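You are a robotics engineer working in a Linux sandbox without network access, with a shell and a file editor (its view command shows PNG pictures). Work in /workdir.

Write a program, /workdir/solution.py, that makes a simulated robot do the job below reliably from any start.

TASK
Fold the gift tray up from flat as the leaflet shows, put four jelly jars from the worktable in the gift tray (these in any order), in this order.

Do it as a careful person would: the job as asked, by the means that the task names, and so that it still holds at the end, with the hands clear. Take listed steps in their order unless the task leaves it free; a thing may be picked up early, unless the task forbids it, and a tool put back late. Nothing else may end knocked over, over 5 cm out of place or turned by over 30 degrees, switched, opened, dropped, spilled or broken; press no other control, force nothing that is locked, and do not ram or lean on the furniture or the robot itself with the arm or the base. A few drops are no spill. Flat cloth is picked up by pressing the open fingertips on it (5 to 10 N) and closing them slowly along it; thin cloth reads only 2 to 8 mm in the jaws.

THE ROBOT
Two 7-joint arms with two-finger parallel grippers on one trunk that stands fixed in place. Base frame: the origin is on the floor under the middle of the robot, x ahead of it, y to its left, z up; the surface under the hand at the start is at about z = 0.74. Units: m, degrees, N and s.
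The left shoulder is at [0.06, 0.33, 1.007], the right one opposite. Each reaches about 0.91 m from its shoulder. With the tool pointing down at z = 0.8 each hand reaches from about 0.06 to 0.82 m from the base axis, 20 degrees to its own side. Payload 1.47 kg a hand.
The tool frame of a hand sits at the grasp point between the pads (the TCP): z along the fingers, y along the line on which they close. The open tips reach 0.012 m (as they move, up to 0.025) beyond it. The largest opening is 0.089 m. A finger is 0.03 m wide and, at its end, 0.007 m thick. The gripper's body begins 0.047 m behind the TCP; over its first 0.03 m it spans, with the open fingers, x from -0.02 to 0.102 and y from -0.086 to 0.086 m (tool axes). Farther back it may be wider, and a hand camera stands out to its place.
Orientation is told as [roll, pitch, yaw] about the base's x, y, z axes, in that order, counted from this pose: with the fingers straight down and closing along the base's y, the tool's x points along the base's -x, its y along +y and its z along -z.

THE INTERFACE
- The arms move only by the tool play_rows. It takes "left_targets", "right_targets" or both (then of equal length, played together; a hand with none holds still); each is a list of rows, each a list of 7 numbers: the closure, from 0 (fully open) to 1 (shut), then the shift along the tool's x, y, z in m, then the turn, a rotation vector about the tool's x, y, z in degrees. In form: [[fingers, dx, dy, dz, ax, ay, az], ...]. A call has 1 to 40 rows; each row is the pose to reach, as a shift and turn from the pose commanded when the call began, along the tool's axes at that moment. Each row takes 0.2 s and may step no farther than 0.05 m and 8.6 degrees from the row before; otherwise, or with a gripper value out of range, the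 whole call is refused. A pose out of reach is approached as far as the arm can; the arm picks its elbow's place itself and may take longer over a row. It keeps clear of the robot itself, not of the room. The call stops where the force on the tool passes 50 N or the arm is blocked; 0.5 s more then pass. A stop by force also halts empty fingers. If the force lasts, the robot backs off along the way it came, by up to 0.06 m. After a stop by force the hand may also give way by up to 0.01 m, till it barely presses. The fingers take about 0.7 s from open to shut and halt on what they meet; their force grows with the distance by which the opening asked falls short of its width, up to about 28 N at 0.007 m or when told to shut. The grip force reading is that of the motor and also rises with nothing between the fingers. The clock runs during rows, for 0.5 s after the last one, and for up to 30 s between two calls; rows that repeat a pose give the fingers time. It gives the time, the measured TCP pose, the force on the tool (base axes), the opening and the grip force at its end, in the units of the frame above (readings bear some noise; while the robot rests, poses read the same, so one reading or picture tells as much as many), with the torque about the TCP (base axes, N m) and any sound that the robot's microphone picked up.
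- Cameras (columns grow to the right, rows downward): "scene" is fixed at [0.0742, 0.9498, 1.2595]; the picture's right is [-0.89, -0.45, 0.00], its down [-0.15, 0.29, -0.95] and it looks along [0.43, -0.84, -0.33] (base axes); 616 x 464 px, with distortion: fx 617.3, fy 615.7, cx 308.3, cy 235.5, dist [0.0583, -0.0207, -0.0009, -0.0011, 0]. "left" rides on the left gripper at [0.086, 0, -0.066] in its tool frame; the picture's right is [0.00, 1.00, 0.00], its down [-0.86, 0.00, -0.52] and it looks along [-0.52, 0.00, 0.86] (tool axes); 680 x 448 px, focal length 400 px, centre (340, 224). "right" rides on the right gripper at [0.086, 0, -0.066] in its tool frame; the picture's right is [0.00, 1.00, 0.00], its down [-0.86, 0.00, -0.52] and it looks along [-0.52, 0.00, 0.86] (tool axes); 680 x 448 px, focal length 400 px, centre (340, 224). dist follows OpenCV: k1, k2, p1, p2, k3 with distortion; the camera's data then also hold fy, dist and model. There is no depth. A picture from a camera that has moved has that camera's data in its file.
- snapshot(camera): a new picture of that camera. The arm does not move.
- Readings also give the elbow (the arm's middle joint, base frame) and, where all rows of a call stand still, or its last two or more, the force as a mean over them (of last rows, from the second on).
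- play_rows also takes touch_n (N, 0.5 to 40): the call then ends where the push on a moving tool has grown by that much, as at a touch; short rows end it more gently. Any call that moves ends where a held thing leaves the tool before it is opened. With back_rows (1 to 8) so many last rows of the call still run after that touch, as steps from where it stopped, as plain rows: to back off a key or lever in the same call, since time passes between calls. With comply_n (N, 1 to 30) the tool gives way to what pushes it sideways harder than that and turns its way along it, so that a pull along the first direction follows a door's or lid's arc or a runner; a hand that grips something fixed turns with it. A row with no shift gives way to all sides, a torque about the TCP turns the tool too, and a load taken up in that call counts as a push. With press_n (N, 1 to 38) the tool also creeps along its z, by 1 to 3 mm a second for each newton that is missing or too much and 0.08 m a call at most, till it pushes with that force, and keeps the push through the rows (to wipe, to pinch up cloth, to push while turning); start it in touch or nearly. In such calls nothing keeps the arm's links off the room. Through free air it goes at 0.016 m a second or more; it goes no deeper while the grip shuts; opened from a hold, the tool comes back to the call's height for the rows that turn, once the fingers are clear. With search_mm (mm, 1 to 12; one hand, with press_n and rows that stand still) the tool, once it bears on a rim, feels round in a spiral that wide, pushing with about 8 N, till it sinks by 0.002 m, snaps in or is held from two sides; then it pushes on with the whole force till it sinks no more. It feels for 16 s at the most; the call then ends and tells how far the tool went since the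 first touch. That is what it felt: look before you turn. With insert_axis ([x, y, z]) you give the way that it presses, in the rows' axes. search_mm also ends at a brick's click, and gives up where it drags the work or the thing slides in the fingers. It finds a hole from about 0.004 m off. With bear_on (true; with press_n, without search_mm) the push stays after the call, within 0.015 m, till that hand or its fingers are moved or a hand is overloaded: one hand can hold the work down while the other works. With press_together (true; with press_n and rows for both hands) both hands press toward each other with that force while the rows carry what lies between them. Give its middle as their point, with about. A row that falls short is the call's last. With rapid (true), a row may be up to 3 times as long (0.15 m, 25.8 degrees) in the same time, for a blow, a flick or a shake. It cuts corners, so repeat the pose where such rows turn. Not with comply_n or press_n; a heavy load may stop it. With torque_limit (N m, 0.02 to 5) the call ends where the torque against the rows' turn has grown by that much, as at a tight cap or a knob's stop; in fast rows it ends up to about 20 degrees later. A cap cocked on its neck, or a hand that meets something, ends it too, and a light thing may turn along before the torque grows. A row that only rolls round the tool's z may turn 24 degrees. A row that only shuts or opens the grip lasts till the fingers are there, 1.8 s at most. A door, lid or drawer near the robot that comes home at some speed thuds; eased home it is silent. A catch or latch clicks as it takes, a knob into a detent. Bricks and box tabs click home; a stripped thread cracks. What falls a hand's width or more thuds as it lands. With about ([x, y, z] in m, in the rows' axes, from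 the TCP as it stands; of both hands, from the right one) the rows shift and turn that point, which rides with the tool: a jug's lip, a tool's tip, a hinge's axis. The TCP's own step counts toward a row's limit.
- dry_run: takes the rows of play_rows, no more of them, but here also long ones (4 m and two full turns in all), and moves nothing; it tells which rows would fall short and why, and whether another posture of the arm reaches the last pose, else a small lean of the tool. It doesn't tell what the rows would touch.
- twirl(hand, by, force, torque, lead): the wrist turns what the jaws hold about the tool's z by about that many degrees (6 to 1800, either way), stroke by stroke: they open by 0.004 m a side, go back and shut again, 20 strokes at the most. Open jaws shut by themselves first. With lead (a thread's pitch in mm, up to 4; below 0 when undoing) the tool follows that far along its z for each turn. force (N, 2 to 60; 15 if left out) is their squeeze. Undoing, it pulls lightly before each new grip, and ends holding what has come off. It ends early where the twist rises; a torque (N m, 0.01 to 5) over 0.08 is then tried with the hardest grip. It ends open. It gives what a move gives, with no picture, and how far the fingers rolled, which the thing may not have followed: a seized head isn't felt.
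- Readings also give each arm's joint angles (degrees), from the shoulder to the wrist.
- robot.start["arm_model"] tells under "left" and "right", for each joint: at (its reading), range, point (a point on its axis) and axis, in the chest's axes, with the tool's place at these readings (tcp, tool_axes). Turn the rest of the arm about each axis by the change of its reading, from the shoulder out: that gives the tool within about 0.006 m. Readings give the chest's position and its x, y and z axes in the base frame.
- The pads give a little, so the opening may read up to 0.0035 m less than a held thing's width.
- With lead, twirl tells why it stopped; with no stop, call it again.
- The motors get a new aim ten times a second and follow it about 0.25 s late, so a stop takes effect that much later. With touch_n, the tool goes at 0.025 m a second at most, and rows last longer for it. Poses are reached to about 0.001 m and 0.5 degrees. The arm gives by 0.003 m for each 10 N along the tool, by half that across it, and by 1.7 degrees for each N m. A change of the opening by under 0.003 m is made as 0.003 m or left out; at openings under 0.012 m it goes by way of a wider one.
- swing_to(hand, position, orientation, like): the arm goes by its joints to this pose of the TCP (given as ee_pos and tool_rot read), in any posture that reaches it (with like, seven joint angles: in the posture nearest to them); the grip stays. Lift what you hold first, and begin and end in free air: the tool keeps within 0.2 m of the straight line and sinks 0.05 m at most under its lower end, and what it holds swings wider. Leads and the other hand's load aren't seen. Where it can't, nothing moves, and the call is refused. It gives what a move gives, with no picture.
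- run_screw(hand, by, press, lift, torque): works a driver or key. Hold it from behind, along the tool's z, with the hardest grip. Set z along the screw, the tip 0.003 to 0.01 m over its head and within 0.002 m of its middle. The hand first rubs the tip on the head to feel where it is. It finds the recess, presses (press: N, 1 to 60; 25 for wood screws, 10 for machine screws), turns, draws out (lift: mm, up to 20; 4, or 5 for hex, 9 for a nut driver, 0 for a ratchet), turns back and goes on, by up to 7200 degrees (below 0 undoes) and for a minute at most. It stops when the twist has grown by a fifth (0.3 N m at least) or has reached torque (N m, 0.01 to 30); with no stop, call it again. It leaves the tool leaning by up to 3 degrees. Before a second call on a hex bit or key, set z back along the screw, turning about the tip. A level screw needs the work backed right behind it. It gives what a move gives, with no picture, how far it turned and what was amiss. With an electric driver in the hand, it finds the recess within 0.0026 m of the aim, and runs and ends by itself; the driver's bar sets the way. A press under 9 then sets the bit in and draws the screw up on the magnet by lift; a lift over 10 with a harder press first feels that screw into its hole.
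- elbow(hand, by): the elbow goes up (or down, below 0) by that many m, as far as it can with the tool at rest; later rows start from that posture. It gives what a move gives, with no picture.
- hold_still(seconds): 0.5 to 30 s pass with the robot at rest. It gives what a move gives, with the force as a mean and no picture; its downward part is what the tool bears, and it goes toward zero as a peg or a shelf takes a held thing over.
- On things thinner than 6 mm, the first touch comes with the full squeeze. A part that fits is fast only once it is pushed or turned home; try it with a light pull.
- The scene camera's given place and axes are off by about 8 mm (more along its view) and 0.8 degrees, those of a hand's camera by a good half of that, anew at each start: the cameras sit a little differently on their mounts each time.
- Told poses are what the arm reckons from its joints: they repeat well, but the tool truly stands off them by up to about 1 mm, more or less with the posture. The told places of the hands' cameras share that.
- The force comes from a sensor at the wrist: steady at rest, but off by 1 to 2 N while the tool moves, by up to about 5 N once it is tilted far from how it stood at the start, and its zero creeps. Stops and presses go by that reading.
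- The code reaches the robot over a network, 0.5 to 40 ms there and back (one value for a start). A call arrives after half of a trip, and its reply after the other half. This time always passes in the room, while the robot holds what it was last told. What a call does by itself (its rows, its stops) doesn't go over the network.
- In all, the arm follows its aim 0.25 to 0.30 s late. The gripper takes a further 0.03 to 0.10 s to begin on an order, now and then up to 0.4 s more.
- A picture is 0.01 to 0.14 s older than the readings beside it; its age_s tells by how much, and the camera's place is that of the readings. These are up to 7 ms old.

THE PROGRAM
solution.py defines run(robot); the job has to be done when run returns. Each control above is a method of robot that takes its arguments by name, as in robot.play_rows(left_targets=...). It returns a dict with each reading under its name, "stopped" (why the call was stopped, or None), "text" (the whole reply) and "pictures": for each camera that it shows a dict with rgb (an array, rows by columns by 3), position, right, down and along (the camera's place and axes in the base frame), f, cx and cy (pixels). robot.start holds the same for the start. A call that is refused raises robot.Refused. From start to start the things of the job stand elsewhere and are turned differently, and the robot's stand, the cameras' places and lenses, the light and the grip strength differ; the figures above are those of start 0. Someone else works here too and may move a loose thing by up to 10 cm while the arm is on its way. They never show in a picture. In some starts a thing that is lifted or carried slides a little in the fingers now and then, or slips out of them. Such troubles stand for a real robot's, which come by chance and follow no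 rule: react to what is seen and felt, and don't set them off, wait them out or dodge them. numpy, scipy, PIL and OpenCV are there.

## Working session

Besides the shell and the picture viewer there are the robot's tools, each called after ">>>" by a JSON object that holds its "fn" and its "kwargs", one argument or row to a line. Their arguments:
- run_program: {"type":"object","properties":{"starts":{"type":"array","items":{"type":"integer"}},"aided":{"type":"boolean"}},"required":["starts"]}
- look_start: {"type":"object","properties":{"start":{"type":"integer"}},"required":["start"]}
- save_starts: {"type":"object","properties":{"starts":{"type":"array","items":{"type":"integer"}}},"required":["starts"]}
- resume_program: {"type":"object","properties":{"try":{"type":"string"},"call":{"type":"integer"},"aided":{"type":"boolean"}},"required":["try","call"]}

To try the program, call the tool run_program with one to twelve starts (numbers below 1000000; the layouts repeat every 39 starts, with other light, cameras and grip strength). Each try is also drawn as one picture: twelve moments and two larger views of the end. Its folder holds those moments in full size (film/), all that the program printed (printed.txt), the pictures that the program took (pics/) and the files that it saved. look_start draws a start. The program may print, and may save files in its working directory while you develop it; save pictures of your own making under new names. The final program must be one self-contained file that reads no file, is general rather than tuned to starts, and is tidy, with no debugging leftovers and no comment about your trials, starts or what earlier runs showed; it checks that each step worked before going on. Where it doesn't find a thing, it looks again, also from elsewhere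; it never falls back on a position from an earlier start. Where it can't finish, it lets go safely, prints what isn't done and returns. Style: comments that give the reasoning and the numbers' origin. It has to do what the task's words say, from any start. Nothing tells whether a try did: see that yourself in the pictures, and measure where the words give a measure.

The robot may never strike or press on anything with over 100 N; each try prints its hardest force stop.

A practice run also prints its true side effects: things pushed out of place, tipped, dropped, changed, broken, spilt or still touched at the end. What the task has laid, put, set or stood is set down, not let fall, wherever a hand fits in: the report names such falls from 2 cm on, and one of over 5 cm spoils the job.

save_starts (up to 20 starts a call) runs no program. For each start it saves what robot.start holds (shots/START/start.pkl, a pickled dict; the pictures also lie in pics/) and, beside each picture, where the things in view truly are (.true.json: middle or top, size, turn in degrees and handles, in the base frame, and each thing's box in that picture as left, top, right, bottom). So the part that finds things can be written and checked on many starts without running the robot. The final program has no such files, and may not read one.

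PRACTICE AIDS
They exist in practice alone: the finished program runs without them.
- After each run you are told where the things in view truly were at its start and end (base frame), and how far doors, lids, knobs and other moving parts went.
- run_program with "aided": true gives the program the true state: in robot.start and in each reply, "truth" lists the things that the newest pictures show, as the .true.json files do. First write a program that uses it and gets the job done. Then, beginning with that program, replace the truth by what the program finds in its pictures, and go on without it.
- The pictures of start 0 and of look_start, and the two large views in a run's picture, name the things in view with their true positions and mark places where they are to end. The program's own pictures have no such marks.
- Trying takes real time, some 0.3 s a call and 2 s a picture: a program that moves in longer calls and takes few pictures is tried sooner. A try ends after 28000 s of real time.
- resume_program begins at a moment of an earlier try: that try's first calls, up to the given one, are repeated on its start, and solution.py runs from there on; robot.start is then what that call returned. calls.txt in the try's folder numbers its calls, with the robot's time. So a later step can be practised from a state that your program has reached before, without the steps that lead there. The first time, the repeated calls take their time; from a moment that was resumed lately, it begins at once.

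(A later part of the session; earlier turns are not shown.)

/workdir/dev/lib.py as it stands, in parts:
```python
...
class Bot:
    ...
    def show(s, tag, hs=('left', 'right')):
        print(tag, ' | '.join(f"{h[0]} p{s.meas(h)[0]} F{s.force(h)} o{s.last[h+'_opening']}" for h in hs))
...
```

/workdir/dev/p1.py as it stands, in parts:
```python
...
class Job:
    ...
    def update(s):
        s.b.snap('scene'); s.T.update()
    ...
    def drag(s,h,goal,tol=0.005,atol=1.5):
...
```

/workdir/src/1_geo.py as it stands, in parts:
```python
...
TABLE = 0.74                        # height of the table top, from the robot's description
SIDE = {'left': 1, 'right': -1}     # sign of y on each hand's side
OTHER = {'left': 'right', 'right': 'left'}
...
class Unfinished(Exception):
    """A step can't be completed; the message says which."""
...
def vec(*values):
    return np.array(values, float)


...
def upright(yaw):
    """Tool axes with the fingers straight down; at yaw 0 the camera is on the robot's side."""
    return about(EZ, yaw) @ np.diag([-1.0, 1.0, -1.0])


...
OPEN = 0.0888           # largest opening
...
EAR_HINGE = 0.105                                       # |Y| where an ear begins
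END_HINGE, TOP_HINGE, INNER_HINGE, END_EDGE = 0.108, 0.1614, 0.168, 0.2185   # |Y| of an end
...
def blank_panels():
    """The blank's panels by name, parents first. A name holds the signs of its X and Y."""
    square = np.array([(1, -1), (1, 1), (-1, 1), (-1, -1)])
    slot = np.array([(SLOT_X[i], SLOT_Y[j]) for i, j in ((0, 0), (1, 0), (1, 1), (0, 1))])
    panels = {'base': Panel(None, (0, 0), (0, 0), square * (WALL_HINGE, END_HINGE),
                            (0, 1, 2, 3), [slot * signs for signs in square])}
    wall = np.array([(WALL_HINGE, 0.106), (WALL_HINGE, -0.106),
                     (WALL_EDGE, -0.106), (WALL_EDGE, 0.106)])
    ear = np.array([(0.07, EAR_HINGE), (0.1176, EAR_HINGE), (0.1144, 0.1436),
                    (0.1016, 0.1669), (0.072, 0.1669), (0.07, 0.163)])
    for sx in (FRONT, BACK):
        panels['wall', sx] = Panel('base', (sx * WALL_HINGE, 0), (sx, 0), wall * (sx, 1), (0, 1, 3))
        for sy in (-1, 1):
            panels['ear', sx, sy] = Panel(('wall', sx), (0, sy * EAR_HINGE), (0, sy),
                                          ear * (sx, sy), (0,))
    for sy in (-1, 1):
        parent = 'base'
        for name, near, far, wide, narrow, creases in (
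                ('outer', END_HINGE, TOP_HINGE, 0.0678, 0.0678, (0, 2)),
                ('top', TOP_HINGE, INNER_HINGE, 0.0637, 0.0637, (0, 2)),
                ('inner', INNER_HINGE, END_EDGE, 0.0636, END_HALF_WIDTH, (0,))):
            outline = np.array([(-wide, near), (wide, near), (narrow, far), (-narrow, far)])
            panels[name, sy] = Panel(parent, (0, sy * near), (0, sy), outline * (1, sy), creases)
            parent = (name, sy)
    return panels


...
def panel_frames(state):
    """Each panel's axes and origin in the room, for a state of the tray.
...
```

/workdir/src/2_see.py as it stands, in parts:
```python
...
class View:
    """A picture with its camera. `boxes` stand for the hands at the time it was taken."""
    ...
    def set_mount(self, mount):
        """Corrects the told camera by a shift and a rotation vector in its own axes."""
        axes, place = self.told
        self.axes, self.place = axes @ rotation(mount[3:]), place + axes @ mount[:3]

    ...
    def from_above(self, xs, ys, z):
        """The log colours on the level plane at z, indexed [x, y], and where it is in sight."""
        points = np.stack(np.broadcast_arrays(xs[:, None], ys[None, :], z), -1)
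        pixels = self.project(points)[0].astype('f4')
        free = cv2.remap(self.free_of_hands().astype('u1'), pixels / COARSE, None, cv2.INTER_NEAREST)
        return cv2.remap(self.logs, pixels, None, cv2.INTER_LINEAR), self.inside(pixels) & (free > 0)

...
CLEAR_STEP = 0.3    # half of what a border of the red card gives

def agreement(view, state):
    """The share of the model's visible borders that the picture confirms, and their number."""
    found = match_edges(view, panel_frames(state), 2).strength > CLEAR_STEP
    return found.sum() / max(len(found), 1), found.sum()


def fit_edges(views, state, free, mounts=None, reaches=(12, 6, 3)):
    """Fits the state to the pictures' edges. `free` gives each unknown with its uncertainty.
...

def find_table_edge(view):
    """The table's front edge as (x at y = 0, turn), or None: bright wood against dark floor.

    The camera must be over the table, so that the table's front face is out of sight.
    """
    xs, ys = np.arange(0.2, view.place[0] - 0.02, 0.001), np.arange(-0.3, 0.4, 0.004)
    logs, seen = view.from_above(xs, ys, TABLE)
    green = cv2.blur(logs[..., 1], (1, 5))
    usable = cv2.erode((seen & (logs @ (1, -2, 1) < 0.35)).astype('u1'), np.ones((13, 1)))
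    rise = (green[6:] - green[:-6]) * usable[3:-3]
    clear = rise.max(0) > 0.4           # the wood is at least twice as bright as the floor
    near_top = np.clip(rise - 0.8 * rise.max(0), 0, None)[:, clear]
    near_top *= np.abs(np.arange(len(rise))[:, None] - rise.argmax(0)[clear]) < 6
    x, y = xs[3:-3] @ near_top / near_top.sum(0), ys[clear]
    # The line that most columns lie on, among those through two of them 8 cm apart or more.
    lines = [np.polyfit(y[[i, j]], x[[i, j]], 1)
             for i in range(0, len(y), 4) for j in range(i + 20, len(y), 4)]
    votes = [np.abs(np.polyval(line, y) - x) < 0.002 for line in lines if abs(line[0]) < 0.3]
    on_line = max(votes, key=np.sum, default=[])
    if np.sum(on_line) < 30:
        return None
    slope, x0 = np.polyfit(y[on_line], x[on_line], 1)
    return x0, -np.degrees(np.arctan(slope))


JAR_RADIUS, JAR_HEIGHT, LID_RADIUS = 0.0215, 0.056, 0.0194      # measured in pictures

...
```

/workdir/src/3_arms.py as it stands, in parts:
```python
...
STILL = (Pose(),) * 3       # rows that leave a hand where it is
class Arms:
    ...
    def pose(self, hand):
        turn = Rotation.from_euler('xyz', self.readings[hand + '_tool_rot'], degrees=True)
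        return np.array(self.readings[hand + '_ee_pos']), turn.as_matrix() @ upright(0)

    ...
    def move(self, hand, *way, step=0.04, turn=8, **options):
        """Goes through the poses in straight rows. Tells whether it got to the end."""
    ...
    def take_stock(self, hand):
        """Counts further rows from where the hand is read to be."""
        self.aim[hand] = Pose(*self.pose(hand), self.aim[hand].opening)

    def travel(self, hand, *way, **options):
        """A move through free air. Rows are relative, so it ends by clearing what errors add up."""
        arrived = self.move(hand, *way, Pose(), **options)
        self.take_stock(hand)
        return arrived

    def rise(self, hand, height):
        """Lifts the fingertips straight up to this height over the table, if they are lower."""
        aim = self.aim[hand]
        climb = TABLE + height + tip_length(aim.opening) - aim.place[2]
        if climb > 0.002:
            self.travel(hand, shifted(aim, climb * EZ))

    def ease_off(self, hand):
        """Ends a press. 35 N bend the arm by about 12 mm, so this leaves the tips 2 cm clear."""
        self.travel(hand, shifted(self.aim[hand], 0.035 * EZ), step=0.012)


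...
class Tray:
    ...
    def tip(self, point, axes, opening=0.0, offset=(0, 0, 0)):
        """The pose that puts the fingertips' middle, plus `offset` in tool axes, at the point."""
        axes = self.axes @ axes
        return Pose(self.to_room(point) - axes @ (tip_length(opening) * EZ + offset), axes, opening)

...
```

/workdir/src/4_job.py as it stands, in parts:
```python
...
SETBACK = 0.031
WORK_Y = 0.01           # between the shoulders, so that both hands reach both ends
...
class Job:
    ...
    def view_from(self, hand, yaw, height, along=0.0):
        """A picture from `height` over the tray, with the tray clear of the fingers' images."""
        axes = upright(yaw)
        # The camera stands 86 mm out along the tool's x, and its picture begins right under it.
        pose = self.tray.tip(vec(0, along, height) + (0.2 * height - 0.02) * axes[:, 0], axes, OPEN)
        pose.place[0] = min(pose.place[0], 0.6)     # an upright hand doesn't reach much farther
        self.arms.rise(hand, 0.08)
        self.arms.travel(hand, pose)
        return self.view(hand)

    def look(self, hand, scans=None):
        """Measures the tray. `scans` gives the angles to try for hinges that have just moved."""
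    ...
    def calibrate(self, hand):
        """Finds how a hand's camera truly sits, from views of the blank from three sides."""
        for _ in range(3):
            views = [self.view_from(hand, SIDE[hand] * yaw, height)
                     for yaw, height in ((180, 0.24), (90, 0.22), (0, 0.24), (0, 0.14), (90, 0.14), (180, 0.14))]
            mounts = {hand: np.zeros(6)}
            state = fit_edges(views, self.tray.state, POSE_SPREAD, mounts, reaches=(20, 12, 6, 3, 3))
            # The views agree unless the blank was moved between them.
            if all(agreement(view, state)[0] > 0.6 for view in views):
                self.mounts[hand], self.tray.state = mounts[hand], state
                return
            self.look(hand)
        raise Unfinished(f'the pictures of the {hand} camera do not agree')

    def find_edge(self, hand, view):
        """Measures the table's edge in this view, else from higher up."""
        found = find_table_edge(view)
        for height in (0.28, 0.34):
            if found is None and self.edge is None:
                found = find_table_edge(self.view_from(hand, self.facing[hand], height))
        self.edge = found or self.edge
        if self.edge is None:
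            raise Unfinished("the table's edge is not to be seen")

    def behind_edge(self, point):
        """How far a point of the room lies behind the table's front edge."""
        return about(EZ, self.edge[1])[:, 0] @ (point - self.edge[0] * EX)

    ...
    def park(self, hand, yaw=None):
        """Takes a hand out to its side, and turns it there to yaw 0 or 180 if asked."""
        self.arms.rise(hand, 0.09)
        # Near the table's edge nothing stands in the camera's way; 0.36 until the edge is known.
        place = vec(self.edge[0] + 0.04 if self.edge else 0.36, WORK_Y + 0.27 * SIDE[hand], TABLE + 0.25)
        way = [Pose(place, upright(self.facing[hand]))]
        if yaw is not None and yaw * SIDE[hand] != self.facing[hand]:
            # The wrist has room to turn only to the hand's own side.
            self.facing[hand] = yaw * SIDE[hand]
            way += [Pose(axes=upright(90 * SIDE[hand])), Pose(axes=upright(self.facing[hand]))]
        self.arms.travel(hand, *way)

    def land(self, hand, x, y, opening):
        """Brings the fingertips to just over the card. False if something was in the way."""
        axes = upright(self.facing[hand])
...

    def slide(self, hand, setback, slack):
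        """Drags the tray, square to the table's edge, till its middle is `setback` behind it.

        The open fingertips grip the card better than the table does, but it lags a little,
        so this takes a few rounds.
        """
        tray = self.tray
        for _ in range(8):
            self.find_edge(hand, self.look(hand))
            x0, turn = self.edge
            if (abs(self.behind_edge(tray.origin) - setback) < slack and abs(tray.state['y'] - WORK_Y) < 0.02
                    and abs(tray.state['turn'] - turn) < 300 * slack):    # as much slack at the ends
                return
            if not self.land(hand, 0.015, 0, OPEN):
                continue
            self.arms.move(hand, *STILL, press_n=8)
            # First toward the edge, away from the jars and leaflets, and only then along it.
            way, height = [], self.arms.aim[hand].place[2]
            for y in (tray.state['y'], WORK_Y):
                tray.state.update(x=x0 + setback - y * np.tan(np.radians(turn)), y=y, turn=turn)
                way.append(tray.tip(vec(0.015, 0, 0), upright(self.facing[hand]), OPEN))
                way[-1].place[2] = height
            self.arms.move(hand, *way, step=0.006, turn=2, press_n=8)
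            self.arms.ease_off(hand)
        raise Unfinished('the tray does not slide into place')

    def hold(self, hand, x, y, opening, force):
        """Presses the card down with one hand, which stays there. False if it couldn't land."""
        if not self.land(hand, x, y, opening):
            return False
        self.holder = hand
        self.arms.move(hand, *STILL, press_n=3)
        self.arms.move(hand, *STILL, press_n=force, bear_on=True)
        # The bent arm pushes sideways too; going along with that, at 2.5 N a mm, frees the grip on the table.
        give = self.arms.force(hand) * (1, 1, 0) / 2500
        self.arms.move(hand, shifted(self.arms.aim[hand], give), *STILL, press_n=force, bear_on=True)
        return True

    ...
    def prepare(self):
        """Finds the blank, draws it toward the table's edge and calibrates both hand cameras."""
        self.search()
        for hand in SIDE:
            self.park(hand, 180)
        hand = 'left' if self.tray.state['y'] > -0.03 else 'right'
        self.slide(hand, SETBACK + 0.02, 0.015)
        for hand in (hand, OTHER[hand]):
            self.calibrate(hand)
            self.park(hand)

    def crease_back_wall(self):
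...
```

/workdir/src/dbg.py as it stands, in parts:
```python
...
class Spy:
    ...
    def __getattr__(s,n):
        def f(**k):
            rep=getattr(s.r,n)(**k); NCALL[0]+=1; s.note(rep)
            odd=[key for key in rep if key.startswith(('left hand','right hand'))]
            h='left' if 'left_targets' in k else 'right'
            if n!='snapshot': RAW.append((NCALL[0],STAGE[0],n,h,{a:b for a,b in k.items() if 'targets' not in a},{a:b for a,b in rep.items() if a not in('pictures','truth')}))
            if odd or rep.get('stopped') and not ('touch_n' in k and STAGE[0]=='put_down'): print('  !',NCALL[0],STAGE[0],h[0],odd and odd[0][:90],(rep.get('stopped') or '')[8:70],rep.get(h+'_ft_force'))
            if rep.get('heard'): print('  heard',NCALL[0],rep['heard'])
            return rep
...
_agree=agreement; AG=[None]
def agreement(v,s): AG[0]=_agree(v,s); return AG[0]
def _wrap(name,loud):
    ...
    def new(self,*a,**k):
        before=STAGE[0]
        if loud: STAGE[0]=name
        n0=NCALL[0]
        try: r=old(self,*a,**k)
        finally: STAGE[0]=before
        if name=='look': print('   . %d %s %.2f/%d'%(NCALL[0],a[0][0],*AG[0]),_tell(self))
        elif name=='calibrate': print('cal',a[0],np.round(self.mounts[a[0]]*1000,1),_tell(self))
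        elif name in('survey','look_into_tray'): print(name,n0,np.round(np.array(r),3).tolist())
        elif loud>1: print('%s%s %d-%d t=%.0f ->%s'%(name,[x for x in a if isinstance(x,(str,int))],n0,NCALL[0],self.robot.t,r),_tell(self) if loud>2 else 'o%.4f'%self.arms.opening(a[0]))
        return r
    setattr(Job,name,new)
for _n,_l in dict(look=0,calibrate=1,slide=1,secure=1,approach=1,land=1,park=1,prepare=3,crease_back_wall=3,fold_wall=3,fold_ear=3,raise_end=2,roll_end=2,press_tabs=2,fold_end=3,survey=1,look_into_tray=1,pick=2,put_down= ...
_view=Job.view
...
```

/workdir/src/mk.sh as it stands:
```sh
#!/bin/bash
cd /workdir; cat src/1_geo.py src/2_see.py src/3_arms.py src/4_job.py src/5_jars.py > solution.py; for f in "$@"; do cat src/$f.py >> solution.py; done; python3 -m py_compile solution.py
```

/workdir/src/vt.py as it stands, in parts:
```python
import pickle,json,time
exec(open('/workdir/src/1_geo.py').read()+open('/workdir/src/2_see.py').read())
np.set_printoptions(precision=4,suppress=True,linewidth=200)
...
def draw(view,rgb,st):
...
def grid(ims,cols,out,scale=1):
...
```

```bash
cd /workdir && cat >> src/vt.py <<'E'
def load(run):
    import glob
    L=pickle.load(open(glob.glob(f'/workdir/runs/{run}*/looks.pkl')[0],'rb'))
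    for l in L: l['pic']['rgb']=cv2.imdecode(l['pic']['rgb'],1)
    return L
def mkview(l,mount=None): return View(l['cam'],l['pic'],l['boxes'],l['mount'] if mount is None else mount)
POSE_SPREAD={'x':0.02,'y':0.02,'turn':5}
E
python3 - <<'E'
exec(open('src/vt.py').read())
L=load('028'); C=[l for l in L if l['tag']=='calibrate'][:6]; V=[mkview(l) for l in C]; m={'right':np.zeros(6)}; t=time.time()
st=fit_edges(V,C[0]['state'],POSE_SPREAD,m,reaches=(20,12,6,3,3)); print(time.time()-t,m['right']*1000,[st[k] for k in POSE_SPREAD],C[0]['truth'],[agreement(v,st) for v in V])
grid([draw(v,l['pic']['rgb'],st) for v,l in zip(V,C)],2,'dev/a.png')
E
```

```text
0.757016658782959 [-2.4747 -0.0267 -2.8264  6.8956 -6.9383  3.6996] [np.float64(0.4772086369416866), np.float64(0.00673804317337916), np.float64(-1.0227155100520755)] {'x': 0.477, 'y': 0.006, 'turn': 0.0, ('ear', -1, -1): 0.0, ('ear', -1, 1): 0.0, ('top', 1): -0.0, ('outer', 1): 0.0, ('top', -1): -0.0, ('inner', 1): -0.0, ('inner', -1): 0.0, ('outer', -1): 0.0, ('wall', -1): 0.0, ('ear', 1, 1): 0.0, ('ear', 1, -1): 0.0, ('wall', 1): 0.0} [(np.float64(0.7520661157024794), np.int64(364)), (np.float64(0.6676470588235294), np.int64(227)), (np.float64(0.5858585858585859), np.int64(290)), (np.float64(0.5481049562682215), np.int64(188)), (np.float64(0.7662835249042146), np.int64(200)), (np.float64(0.7357357357357357), np.int64(245))]
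```

View /workdir/dev/a.png

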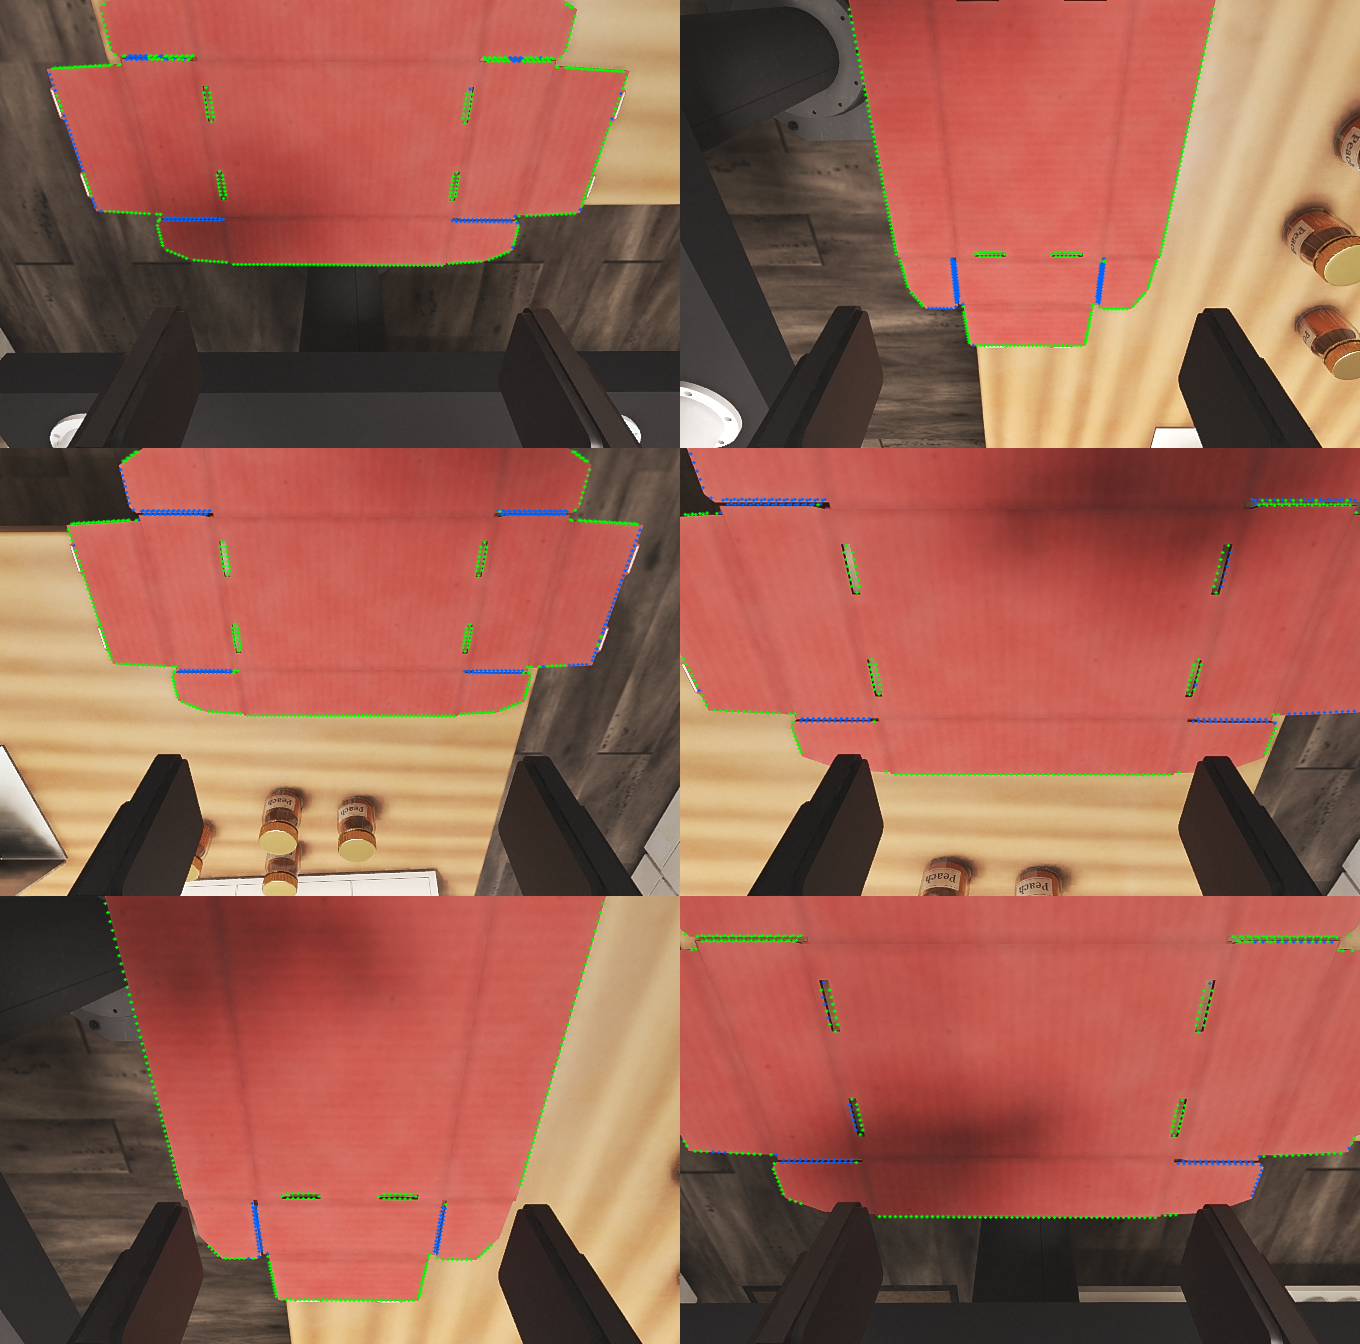

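```bash
cd /workdir && python3 - <<'E'
s=open('src/1_geo.py').read()
s=s.replace("""[(0.07, EAR_HINGE), (0.1176, EAR_HINGE), (0.1144, 0.1436),
                    (0.1016, 0.1669), (0.072, 0.1669), (0.07, 0.163)]""","""[(0.068, EAR_HINGE), (0.1176, EAR_HINGE), (0.1144, 0.1436),
                    (0.1016, 0.1669), (0.072, 0.1669), (0.068, 0.1614)]""")
open('src/1_geo.py','w').write(s)
s=open('src/4_job.py').read()
a=s.index("            views = [self.view_from(hand, SIDE[hand] * yaw, height)"); b=s.index("                self.mounts[hand], self.tray.state = mounts[hand], state")
s=s[:a]+"""            # Turning the hand shows the camera's shift and tilt, moving it along shows its twist.
            views = [self.view_from(hand, SIDE[hand] * yaw, height, SIDE[hand] * along)
                     for yaw, height, along in ((180, 0.24, -0.07), (90, 0.22, 0.03), (0, 0.24, -0.07),
                                                (0, 0.16, 0.14), (90, 0.18, 0.14), (180, 0.16, 0.14))]
            mounts = {hand: np.zeros(6)}
            state = fit_edges(views, self.tray.state, POSE_SPREAD, mounts, reaches=(20, 12, 6, 3, 3))
            # The views agree to about 1 mm, the arm's own error, unless the blank was moved between them.
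            if all(agreement(view, state, 4)[0] > 0.7 for view in views):
"""+s[b:]
open('src/4_job.py','w').write(s)
s=open('src/2_see.py').read()
s=s.replace("def agreement(view, state):","def agreement(view, state, reach=2.5):").replace("panel_frames(state), 2).strength > CLEAR_STEP","panel_frames(state), reach).strength > CLEAR_STEP")
open('src/2_see.py','w').write(s)
s=open('src/dbg.py').read()
s=s.replace("def agreement(v,s): AG[0]=_agree(v,s)","def agreement(*a): AG[0]=_agree(*a)")
open('src/dbg.py','w').write(s)
E
python3 - <<'E'
exec(open('src/vt.py').read())
L=load('028'); C=[l for l in L if l['tag']=='calibrate'][:6]; V=[mkview(l) for l in C]; m={'right':np.zeros(6)}; t=time.time()
st=fit_edges(V,C[0]['state'],POSE_SPREAD,m,reaches=(20,12,6,3,3)); print(m['right']*1000,[round(st[k],4) for k in POSE_SPREAD],[round(agreement(v,st)[0],2) for v in V],[round(agreement(v,st,4)[0],2) for v in V])
for v,l in zip(V,C):
    s=fit_edges([v],st,POSE_SPREAD); print(np.array([s[k]-st[k] for k in POSE_SPREAD])*(1000,1000,1),agreement(v,s)[0],l['pic'].get('age_s'),l['pic']['f'])
E
src/mk.sh dbg
```

```text
[-2.8243  0.5144 -2.6046  8.648  -6.6271  5.3872] [np.float64(0.477), np.float64(0.0068), np.float64(-1.1238)] [np.float64(0.98), np.float64(0.99), np.float64(0.93), np.float64(0.82), np.float64(1.0), np.float64(0.99)] [np.float64(1.0), np.float64(1.0), np.float64(1.0), np.float64(0.93), np.float64(1.0), np.float64(0.99)]
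[0.0403 0.0375 0.0727] 0.9842767295597484 0.028 399.9
[ 0.0601  0.3126 -0.0071] 0.9914529914529915 0.022 399.9
[-0.0208  0.1249 -0.08  ] 0.9388379204892966 0.016 399.9
[-0.0591 -0.5065  0.1175] 0.8260869565217391 0.025 399.9
[ 0.0875  0.3416 -0.0239] 0.995049504950495 0.019 399.9
[-0.494  -0.0051  0.078 ] 0.976878612716763 0.046 399.9
```

>>> {"fn": "run_program", "kwargs": {
  "starts": [0],
  "aided": true
}}

```text
start 0: the program ran to its end; ended at 96 s after 70 calls; force stops 0; side effects: none; picture: runs/029_start0/film.png
truly, at the start (base frame, m): gift tray middle [0.564, -0.047, 0.741], turned -91.0 degrees; jelly jar middle [0.733, 0.012, 0.768], turned -73.0 degrees; gift tray inside top [0.568, -0.047, 0.743], turned -91.0 degrees; jelly jar middle [0.806, -0.077, 0.768], turned -88.0 degrees; jelly jar middle [0.769, -0.182, 0.768], turned -62.0 degrees; jelly jar middle [0.72, -0.071, 0.768], turned -85.0 degrees; gift tray right front ear middle [0.47, -0.18, 0.741], turned to 0.0 degrees (shut 90.0, open 0.0); gift tray left front ear middle [0.474, 0.089, 0.741], turned to 0.0 degrees (shut 90.0, open 0.0); gift tray left wall top middle [0.567, 0.118, 0.741], turned to 0.0 degrees (shut 90.0, open 0.0); gift tray left outer wall middle [0.566, 0.088, 0.741], turned to 0.0 degrees (shut 90.0, open 0.0); gift tray right wall top middle [0.562, -0.212, 0.741], turned to 0.0 degrees (shut 90.0, open 0.0); gift tray left inner wall middle [0.567, 0.147, 0.741], turned to 0.0 degrees (shut 90.0, open 0.0); gift tray right inner wall middle [0.561, -0.241, 0.741], turned to 0.0 degrees (shut 90.0, open 0.0); gift tray right outer wall middle [0.562, -0.182, 0.741], turned to 0.0 degrees (shut 90.0, open 0.0); gift tray front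 wall middle [0.471, -0.046, 0.741], turned to 0.0 degrees (shut 90.0, open 0.0); gift tray left back ear middle [0.658, 0.086, 0.741], turned to 0.0 degrees (shut 90.0, open 0.0)
truly, at the end (base frame, m): jelly jar middle [0.733, 0.012, 0.768], turned -73.0 degrees; jelly jar middle [0.806, -0.077, 0.768], turned -88.0 degrees; jelly jar middle [0.769, -0.182, 0.768], turned -62.0 degrees; jelly jar middle [0.72, -0.071, 0.768], turned -85.0 degrees; chew tower leaflet middle [0.731, -0.57, 0.873], turned 90.0 degrees
truly, parts that move: gift tray right front ear turns from 90 (shut) to 0 (open) degrees: 0 at the start, 0 to 0 on the way, 0 at the end; gift tray left front ear turns from 90 (shut) to 0 (open) degrees: 0 at the start, 0 to 0 on the way, 0 at the end; gift tray left wall top turns from 90 (shut) to 0 (open) degrees: 0 at the start, 0 to 0 on the way, 0 at the end; gift tray left outer wall turns from 90 (shut) to 0 (open) degrees: 0 at the start, 0 to 0 on the way, 0 at the end; gift tray right wall top turns from 90 (shut) to 0 (open) degrees: 0 at the start, 0 to 0 on the way, -0 at the end; gift tray left inner wall turns from 90 (shut) to 0 (open) degrees: 0 at the start, 0 to 0 on the way, 0 at the end; gift tray right inner wall turns from 90 (shut) to 0 (open) degrees: 0 at the start, 0 to 0 on the way, -0 at the end; gift tray right outer wall turns from 90 (shut) to 0 (open) degrees: 0 at the start, 0 to 0 on the way, 0 at the end
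   . 7 r 0.92/302 sb0 y-51 t-0.9(-2 -4 +0.1) 
   . 15 r 0.92/266 sb54 y-1 t-0.6(-4 -4 -0.6) 
cal right [-3.7  0.1 -2.7  7.9 -1.  -7.3] sb57 y4 t-0.1(-0 +1 -0.1) 
cal left [-2.  -4.9 -2.8  0.6  0.1  2.1] sb57 y4 t-0.4(-0 +1 -0.4) 
prepare[] 0-41 t=70 ->None sb57 y4 t-0.4(-0 +1 -0.4) 
   . 44 l 0.91/298 sb57 y4 t-0.4(-1 +1 -0.4) 
  heard 48 thud, thud
  ! 56 slide l left hand out of reach, approached as far as the arm can  [-9.1, 9.7, 0.7]
  ! 61 slide l left hand out of reach, approached as far as the arm can  [-8.8, 9.6, 0.6]
  ! 66 slide l left hand out of reach, approached as far as the arm can  [-8.9, 9.4, 0.7]
Not finished: the tray is not to be made out
END 70 calls
```

```bash
cd /workdir && cat > src/raw.py <<'E'
import pickle,sys,glob
R=pickle.load(open(glob.glob(f'/workdir/runs/{sys.argv[1]}*/raw.pkl')[0],'rb'))
for n,st,f,h,k,r in R:
    if int(sys.argv[2])<=n<=int(sys.argv[3]): print(n,st,f[:4],h[0],k,'t%.1f'%r['t'],r[h+'_ee_pos'],r[h+'_tool_rot'],'F',r[h+'_ft_force'],'o',r[h+'_opening'],r[h+'_finger_force'],r.get('heard') or '',(r['stopped'] or '')[:40])
E
python3 src/raw.py 029 8 14; python3 src/raw.py 029 42 52; python3 src/raw.py 029 55 56; python3 - <<'E'
import pickle
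R=pickle.load(open('/workdir/runs/029_start0/raw.pkl','rb'))
print([r[5]['text'] for r in R if r[0]==48][0][:1500])
E
```

```text
8 land play r {} t17.6 [0.5765, -0.0509, 0.827] [0.1, -0.1, 179.0] F [-0.2, 0.1, -0.1] o 0.0888 0.0  
9 land play r {'touch_n': 8} t21.0 [0.5769, -0.0504, 0.757] [0.1, -0.1, 179.0] F [0.0, 0.2, -0.2] o 0.0888 0.0  
10 slide play r {'press_n': 8} t22.1 [0.5776, -0.0499, 0.7553] [0.0, 0.1, 179.0] F [-2.5, -1.3, 9.2] o 0.0892 0.7  
11 slide play r {'press_n': 8} t28.0 [0.4864, 0.0075, 0.7553] [0.3, 0.0, 179.8] F [-0.7, -3.0, 7.8] o 0.0892 1.3  
12 slide play r {} t29.4 [0.4845, 0.0079, 0.7857] [0.0, -0.1, -180.0] F [-0.2, 0.2, -0.3] o 0.0888 0.2  
13 slide play r {} t30.5 [0.4843, 0.0079, 0.8323] [0.0, -0.1, -180.0] F [0.0, 0.0, 0.0] o 0.0888 0.1  
14 slide play r {} t31.8 [0.4894, 0.01, 0.9422] [0.0, -0.1, -180.0] F [0.1, -0.1, 0.0] o 0.0888 0.1  
42 park play r {} t70.8 [0.4594, -0.2592, 0.9898] [-0.3, -0.1, -179.9] F [-0.1, 0.1, 0.0] o 0.0888 0.1  
43 slide play l {} t73.1 [0.4954, 0.0033, 0.9404] [-0.1, 0.0, 179.7] F [0.2, -0.1, 0.2] o 0.0888 0.0  
45 land play l {} t74.6 [0.4908, 0.005, 0.8265] [-0.2, -0.1, 179.6] F [0.0, -0.2, 0.1] o 0.0888 0.1  
46 land play l {'touch_n': 8} t77.9 [0.4919, 0.0041, 0.7571] [0.2, 0.1, 179.6] F [0.0, 0.0, 0.1] o 0.0888 0.1  
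47 slide play l {'press_n': 8} t79.1 [0.4929, 0.0033, 0.7548] [0.1, 0.2, 179.6] F [-3.1, 1.5, 9.6] o 0.0892 0.6  
48 slide play l {'press_n': 8} t86.6 [0.2896, 0.0104, 0.6918] [0.2, 0.1, 179.5] F [-0.1, 0.0, 0.4] o 0.0888 0.1 thud, thud 
49 slide play l {} t87.9 [0.2904, 0.011, 0.7271] [0.2, 0.1, 179.5] F [-0.1, -0.3, -0.1] o 0.0888 0.0  
50 slide play l {} t89.2 [0.2905, 0.0103, 0.832] [0.3, 0.1, 179.5] F [-0.3, -0.1, -0.1] o 0.0888 0.0  
51 slide play l {} t90.6 [0.2943, 0.0093, 0.9422] [-0.2, -0.1, 179.5] F [-0.1, -0.2, 0.0] o 0.0888 0.1  
56 slide play l {} t93.3 [0.434, -0.1696, 0.9689] [0.7, 1.1, 156.5] F [-9.1, 9.7, 0.7] o 0.0888 0.1  
t: 86.6
left_ee_pos: [0.2896, 0.0104, 0.6918]
left_tool_rot: [0.2, 0.1, 179.5]
left_ft_force: [-0.1, 0.0, 0.4]
left_wrist_torque: [0.0, -0.02, 0.01]
left_opening: 0.0888
left_finger_force: 0.1
left_joint angles: [-74.8, -34.5, 137.2, 138.8, 59.5, 26.5, 10.8]
left_elbow: [0.043, 0.13, 1.2268]
right_ee_pos: [0.4593, -0.2592, 0.9897]
right_tool_rot: [-0.3, -0.1, -180.0]
right_ft_force: [0.1, 0.1, 0.0]
right_wrist_torque: [-0.01, 0.01, 0.01]
right_opening: 0.0888
right_finger_force: 0.1
right_joint angles: [12.9, -13.0, -2.8, 126.9, -0.4, 66.1, 10.3]
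right_elbow: [0.046, -0.336, 1.3041]
left joints allow a turn about the tool's z of: [220.0, -170.0]
chest position: [-0.0002, -0.0001, 1.007]
chest axes: [[1.0, 0.0, 0.0], [0.0, 1.0, 0.0], [0.0, 0.0, 1.0]]
heard: thud, thud
```

View /workdir/runs/029_start0/film.png

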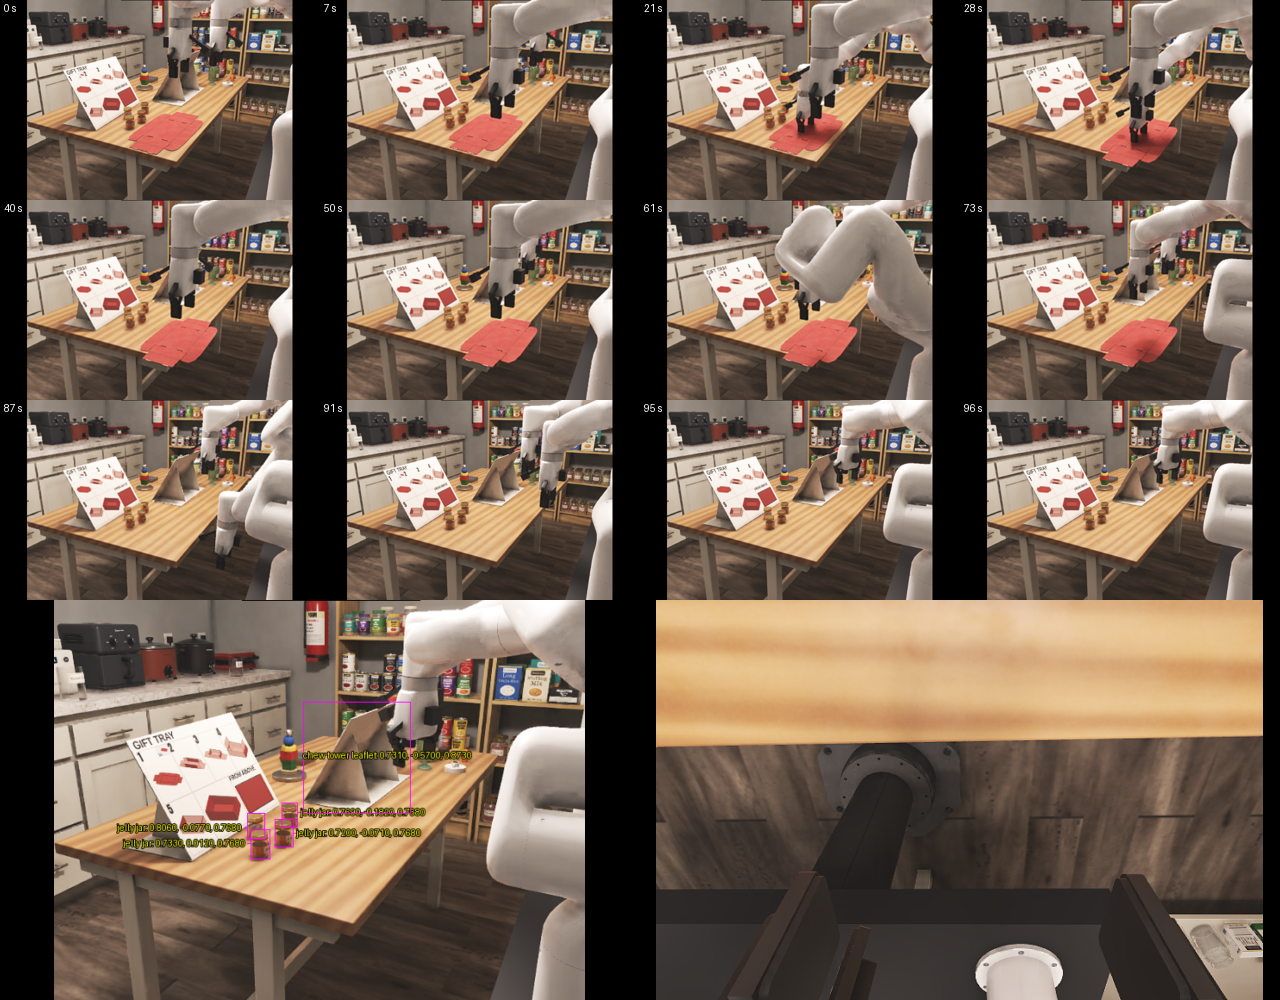

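```bash
cd /workdir && python3 - <<'E'
import pickle
R=pickle.load(open('/workdir/runs/029_start0/raw.pkl','rb'))
for n,st,f,h,k,r in R:
    if n<46 and st in('park','calibrate','slide'): print(n,st,h[0],r[h+'_ee_pos'],r[h+'_tool_rot'][2],r[h+'_joint angles'],r[h+'_elbow'])
exec(open('src/vt.py').read())
L=load('029')
for l in L[3:18]:
    if l['cam']!='scene': print(l['call'],l['cam'],find_table_edge(mkview(l)))
S=pickle.load(open('shots/0/start.pkl','rb')); print(S['arm_model']['left']['range'],S['arm_model']['right']['range'])
l=[l for l in L if l['call']==44][0]; cv2.imwrite('dev/a.png',l['pic']['rgb'][...,::-1])
E
```

```text
4 park l [0.36, 0.2802, 0.9899] -180.0 [-19.0, -37.3, 23.2, 143.2, 14.6, 72.5, -4.7] [-0.065, 0.2647, 1.2691]
5 park r [0.3604, -0.2602, 0.9897] 179.9 [27.0, -33.7, -11.5, 143.0, -6.8, 70.4, 19.7] [-0.0422, -0.394, 1.279]
6 slide r [0.5888, -0.0429, 0.9426] 179.0 [32.6, 26.7, -5.2, 85.3, 2.5, 67.9, 27.9] [0.213, -0.238, 1.245]
10 slide r [0.5776, -0.0499, 0.7553] 179.0 [33.1, 38.9, -5.4, 98.9, 5.0, 42.4, 26.3] [0.251, -0.211, 1.202]
11 slide r [0.4864, 0.0075, 0.7553] 179.8 [42.3, 32.0, -4.1, 110.8, 3.2, 37.5, 36.5] [0.21, -0.1981, 1.2281]
12 slide r [0.4845, 0.0079, 0.7857] -180.0 [42.3, 28.2, -4.0, 111.0, 3.0, 41.1, 36.5] [0.1989, -0.209, 1.2409]
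13 slide r [0.4843, 0.0079, 0.8323] -180.0 [42.3, 23.2, -4.2, 109.8, 2.3, 47.2, 36.9] [0.1829, -0.2229, 1.2561]
14 slide r [0.4894, 0.01, 0.9422] -180.0 [41.9, 16.1, -4.0, 100.7, 1.3, 63.4, 37.4] [0.1599, -0.2448, 1.2739]
16 calibrate r [0.5015, 0.0686, 0.9917] 179.0 [44.0, 24.2, -2.6, 80.9, 1.2, 74.9, 42.3] [0.1821, -0.2152, 1.2529]
18 calibrate r [0.474, -0.0069, 0.9717] -90.3 [31.5, 10.3, 7.1, 103.7, -1.5, 65.9, -50.7] [0.1451, -0.2699, 1.286]
20 calibrate r [0.446, 0.0691, 0.9914] -0.7 [29.4, 16.5, 19.3, 93.0, -5.7, 71.5, -129.6] [0.1648, -0.2507, 1.2739]
22 calibrate r [0.4604, -0.1413, 0.9127] -0.8 [14.6, -1.4, 10.6, 128.0, 0.4, 53.4, -154.3] [0.0999, -0.31, 1.301]
24 calibrate r [0.4717, -0.1249, 0.9317] -90.5 [14.8, 0.5, 11.8, 122.5, -0.2, 57.1, -62.8] [0.109, -0.306, 1.3]
26 calibrate r [0.4839, -0.1408, 0.9118] 179.2 [14.6, 2.8, 9.6, 123.2, -0.7, 54.2, 25.3] [0.1221, -0.3049, 1.2971]
28 park r [0.46, -0.2607, 0.9898] -180.0 [12.9, -13.1, -2.8, 127.0, -0.8, 66.0, 10.5] [0.0449, -0.336, 1.3041]
29 calibrate l [0.5045, -0.0667, 0.9912] -180.0 [7.1, 32.4, 48.8, 79.6, -24.5, 78.8, 56.1] [0.2401, 0.2678, 1.2361]
31 calibrate l [0.4772, 0.01, 0.972] 89.7 [-25.3, 29.0, 75.7, 102.0, -29.5, 72.3, -32.3] [0.22, 0.35, 1.2571]
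33 calibrate l [0.4481, -0.0657, 0.992] 0.0 [-12.1, 44.7, 83.5, 90.1, -44.3, 85.4, -106.6] [0.276, 0.3229, 1.2109]
35 calibrate l [0.4655, 0.1436, 0.9123] -0.1 [-57.9, 50.7, 98.5, 123.0, -52.3, 75.6, -116.8] [0.222, 0.49, 1.198]
37 calibrate l [0.4776, 0.1276, 0.932] 89.6 [-56.7, 29.5, 91.9, 119.7, -32.7, 65.4, -39.9] [0.182, 0.42, 1.263]
39 calibrate l [0.4887, 0.1439, 0.9121] -179.9 [-48.0, 10.4, 74.0, 122.6, -12.7, 55.0, 33.2] [0.143, 0.3461, 1.2929]
41 park l [0.4599, 0.2804, 0.9897] 179.8 [-49.8, -22.3, 50.1, 126.8, 18.6, 69.1, -8.9] [0.0391, 0.2431, 1.2911]
42 park r [0.4594, -0.2592, 0.9898] -179.9 [13.0, -13.0, -2.8, 126.9, -0.4, 66.1, 10.3] [0.046, -0.336, 1.3041]
43 slide l [0.4954, 0.0033, 0.9404] 179.7 [-90.5, -29.0, 116.6, 100.6, 27.8, 68.1, 17.9] [0.108, 0.1679, 1.252]
7 right (np.float64(0.4196653895752776), np.float64(-0.23158656148552126))
15 right None
17 right None
19 right None
21 right None
23 right None
25 right None
27 right (np.float64(0.2443317469897181), np.float64(-0.16055726948794388))
30 left None
32 left None
34 left None
36 left None
38 left None
40 left None
44 left (np.float64(0.2449902668866443), np.float64(-0.4343669859939261))
[[-175.0, 175.0], [-116.0, 118.0], [-175.0, 175.0], [-3.0, 181.0], [-175.0, 175.0], [-95.0, 178.0], [-175.0, 175.0]] [[-175.0, 175.0], [-116.0, 118.0], [-175.0, 175.0], [-3.0, 181.0], [-175.0, 175.0], [-95.0, 178.0], [-175.0, 175.0]]
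```

View /workdir/dev/a.png

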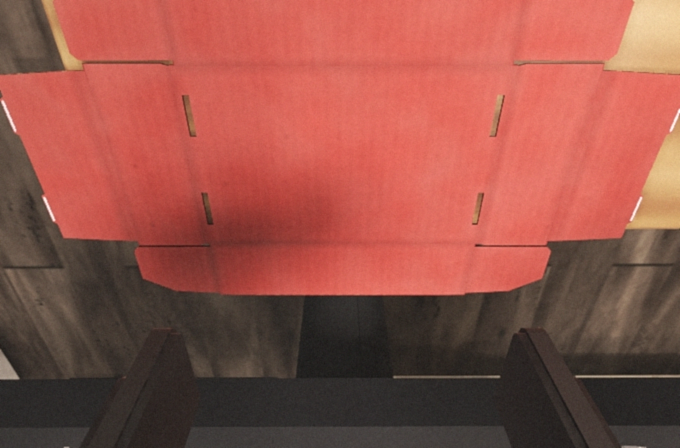

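```bash
cd /workdir && python3 - <<'E'
s=open('src/2_see.py').read()
a=s.index("def find_table_edge(view):"); b=s.index("JAR_RADIUS, JAR_HEIGHT")
s=s[:a]+'''def table_edge_points(view):
    """Points (x, y) at which dark floor gives way to bright wood, one for each 4 mm of y.

    The camera must be over the table, so that the table's front face is out of sight.
    """
    xs, ys = np.arange(0.15, view.place[0], 0.001), np.arange(-0.55, 0.45, 0.004)
    logs, seen = view.from_above(xs, ys, TABLE)
    usable = seen & (logs @ (1, -2, 1) < 0.35)
    points, band = [], 15       # a band of 15 mm on each side rules out thin bright lines
    for y, column, free in zip(ys, logs.transpose(1, 0, 2), usable.T):
        sums = np.cumsum(np.c_[column, free], 0)
        means = (sums[band:] - sums[:-band]) / band
        floor, wood = means[:-band], means[band:]
        # The wood is yellow (R over 1.3 B) and over twice as bright as the floor.
        rise = (wood[:, 1] - floor[:, 1]) * (wood[:, 3] + floor[:, 3] == 2) * (wood[:, 0] - wood[:, 2] > 0.25)
        if len(rise) and rise.max() > 0.6:
            near = band + rise.argmax() + np.arange(-4, 5)
            slope = np.clip(np.diff(np.exp(column[near, 1])), 0, None) ** 2 + 1e-9
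            points.append(((xs[near[1:]] - 0.0005) @ slope / slope.sum(), y))
    return np.reshape(points, (-1, 2))


def find_table_edge(views):
    """The table's front edge as (x at y = 0, turn), or None if less than 12 cm of it show."""
    x, y = np.concatenate([table_edge_points(view) for view in views]).T
    lines = [np.polyfit(y[[i, j]], x[[i, j]], 1) for i in range(0, len(y), 6)
             for j in range(0, len(y), 6) if y[j] - y[i] > 0.08]
    votes = [np.abs(np.polyval(line, y) - x) < 0.003 for line in lines if abs(line[0]) < 0.3]
    on_line = max(votes, key=np.sum, default=[])
    if np.sum(on_line) < 30:
        return None
    slope, x0 = np.polyfit(y[on_line], x[on_line], 1)
    return x0, -np.degrees(np.arctan(slope))


'''+s[b:]
open('src/2_see.py','w').write(s)

s=open('src/3_arms.py').read()
s=s.replace('''    def rise(self, hand, height):''','''    def straighten(self, hand):
        """Undoes the twist that the upper arm gathers over many moves. The hand stays in place."""
        joints = self.readings[hand + '_joint angles']
        if abs(joints[2]) > 12:
            like = [joints[0] + joints[2], joints[1], 0, joints[3], 0, *joints[5:]]
            try:
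                self.readings = self.robot.swing_to(hand=hand, position=self.readings[hand + '_ee_pos'],
                                                    orientation=self.readings[hand + '_tool_rot'], like=like)
            except self.robot.Refused:
                return      # a twisted arm still works, only with less room to spare
            self.take_stock(hand)

    def rise(self, hand, height):''')
open('src/3_arms.py','w').write(s)

s=open('src/4_job.py').read()
a=s.index("    def find_edge(self, hand, view):"); b=s.index("    def behind_edge(")
s=s[:a]+'''    def measure_edge(self, views):
        for view in views:
            view.set_mount(self.mounts[view.camera])
        self.edge = find_table_edge(views) or self.edge

'''+s[b:]
s=s.replace('''        pose.place[0] = min(pose.place[0], 0.6)     # an upright hand doesn't reach much farther
''','''        # An upright hand doesn't reach much beyond x = 0.6, and the other hand waits on its side.
        pose.place[0] = min(pose.place[0], 0.6)
        pose.place[1] = SIDE[hand] * max(SIDE[hand] * pose.place[1], -0.07)
''')
s=s.replace('''        self.arms.travel(hand, *way)

    def land''','''        self.arms.travel(hand, *way)
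        self.arms.straighten(hand)

    def land''')
a=s.index("    def slide(self, hand, setback, slack):"); b=s.index("    def hold(self")
s=s[:a]+'''    def drag(self, hand, setback):
        """Presses the open fingertips on the base, where they grip better than the table does, and draws it."""
        tray, (x0, turn) = self.tray, self.edge
        if not self.land(hand, 0.015, 0, OPEN):
            return
        self.arms.move(hand, *STILL, press_n=8)
        # First toward the edge, away from the jars and leaflets, and only then along it.
        way, height = [], self.arms.aim[hand].place[2]
        for y in (tray.state['y'], WORK_Y):
            tray.state.update(x=x0 + setback - y * np.tan(np.radians(turn)), y=y, turn=turn)
            way.append(tray.tip(vec(0.015, 0, 0), upright(self.facing[hand]), OPEN))
            way[-1].place[2] = height
        self.arms.move(hand, *way, step=0.006, turn=2, press_n=8)
        self.arms.ease_off(hand)

    def slide(self, hand, setback, slack):
        """Brings the tray square to the table's edge, with its middle `setback` behind it.

        The tray lags a little behind the fingers, so this may take a few rounds.
        """
        for _ in range(8):
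            self.look(hand)
            state = self.tray.state
            askew = END_EDGE * np.radians(abs(state['turn'] - self.edge[1]))
            if max(abs(self.behind_edge(self.tray.origin) - setback), askew, abs(state['y'] - WORK_Y) / 4) < slack:
                return
            if SIDE[hand] * state['y'] > -0.05:
                self.drag(hand, setback)
            else:
                self.park(hand)
                self.drag(OTHER[hand], setback)
                self.park(OTHER[hand])
        raise Unfinished('the tray does not slide into place')

'''+s[b:]
s=s.replace('''        self.slide(hand, SETBACK + 0.02, 0.015)
        for hand in (hand, OTHER[hand]):
            self.calibrate(hand)
            self.park(hand)
''','''        views = []
        for height in (0.24, 0.3, 0.36):
            if self.edge is None:
                views.append(self.view_from(hand, self.facing[hand], height))
                self.measure_edge(views)
        if self.edge is None:
            raise Unfinished("the table's edge is not to be seen")
        self.slide(hand, SETBACK + 0.02, 0.015)
        for hand in (hand, OTHER[hand]):
            self.calibrate(hand)
            self.park(hand)
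        # The blank now hides the edge in the middle, but the waiting hands see it on both sides.
        self.measure_edge(views + [self.view(hand) for hand in SIDE])
''')
open('src/4_job.py','w').write(s)
s=open('src/dbg.py').read()
s=s.replace("h='left' if 'left_targets' in k else 'right'","h=k.get('hand') or ('left' if 'left_targets' in k else 'right')").replace("        elif name=='calibrate':","        elif name=='measure_edge': print('edge',np.round(self.edge,4) if self.edge else None)\n        elif name=='calibrate':").replace("dict(look=0,","dict(look=0,measure_edge=0,")
open('src/dbg.py','w').write(s)
E
python3 - <<'E'
exec(open('src/vt.py').read())
L=load('029')
for l in L[3:18]:
    if l['cam']!='scene': t=time.time(); print(l['call'],l['cam'],find_table_edge([mkview(l)]),len(table_edge_points(mkview(l))),round(time.time()-t,1))
E
src/mk.sh dbg
```

```text
7 right (np.float64(0.41986114423576204), np.float64(-0.2280425386036287)) 75 0.1
15 right None 6 0.1
17 right None 1 0.1
19 right (np.float64(0.426063860841681), np.float64(-0.13765925114706667)) 58 0.1
21 right None 0 0.1
23 right None 0 0.1
25 right (np.float64(0.4264825362826888), np.float64(-0.17660193779382088)) 68 0.1
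27 right (np.float64(0.42086247124751913), np.float64(-0.343222099646436)) 51 0.1
30 left (np.float64(0.41685089964910826), np.float64(0.09482855841916041)) 31 0.1
32 left None 1 0.1
34 left None 0 0.1
36 left None 0 0.1
38 left None 1 0.1
40 left None 0 0.1
44 left None 3 0.1
```

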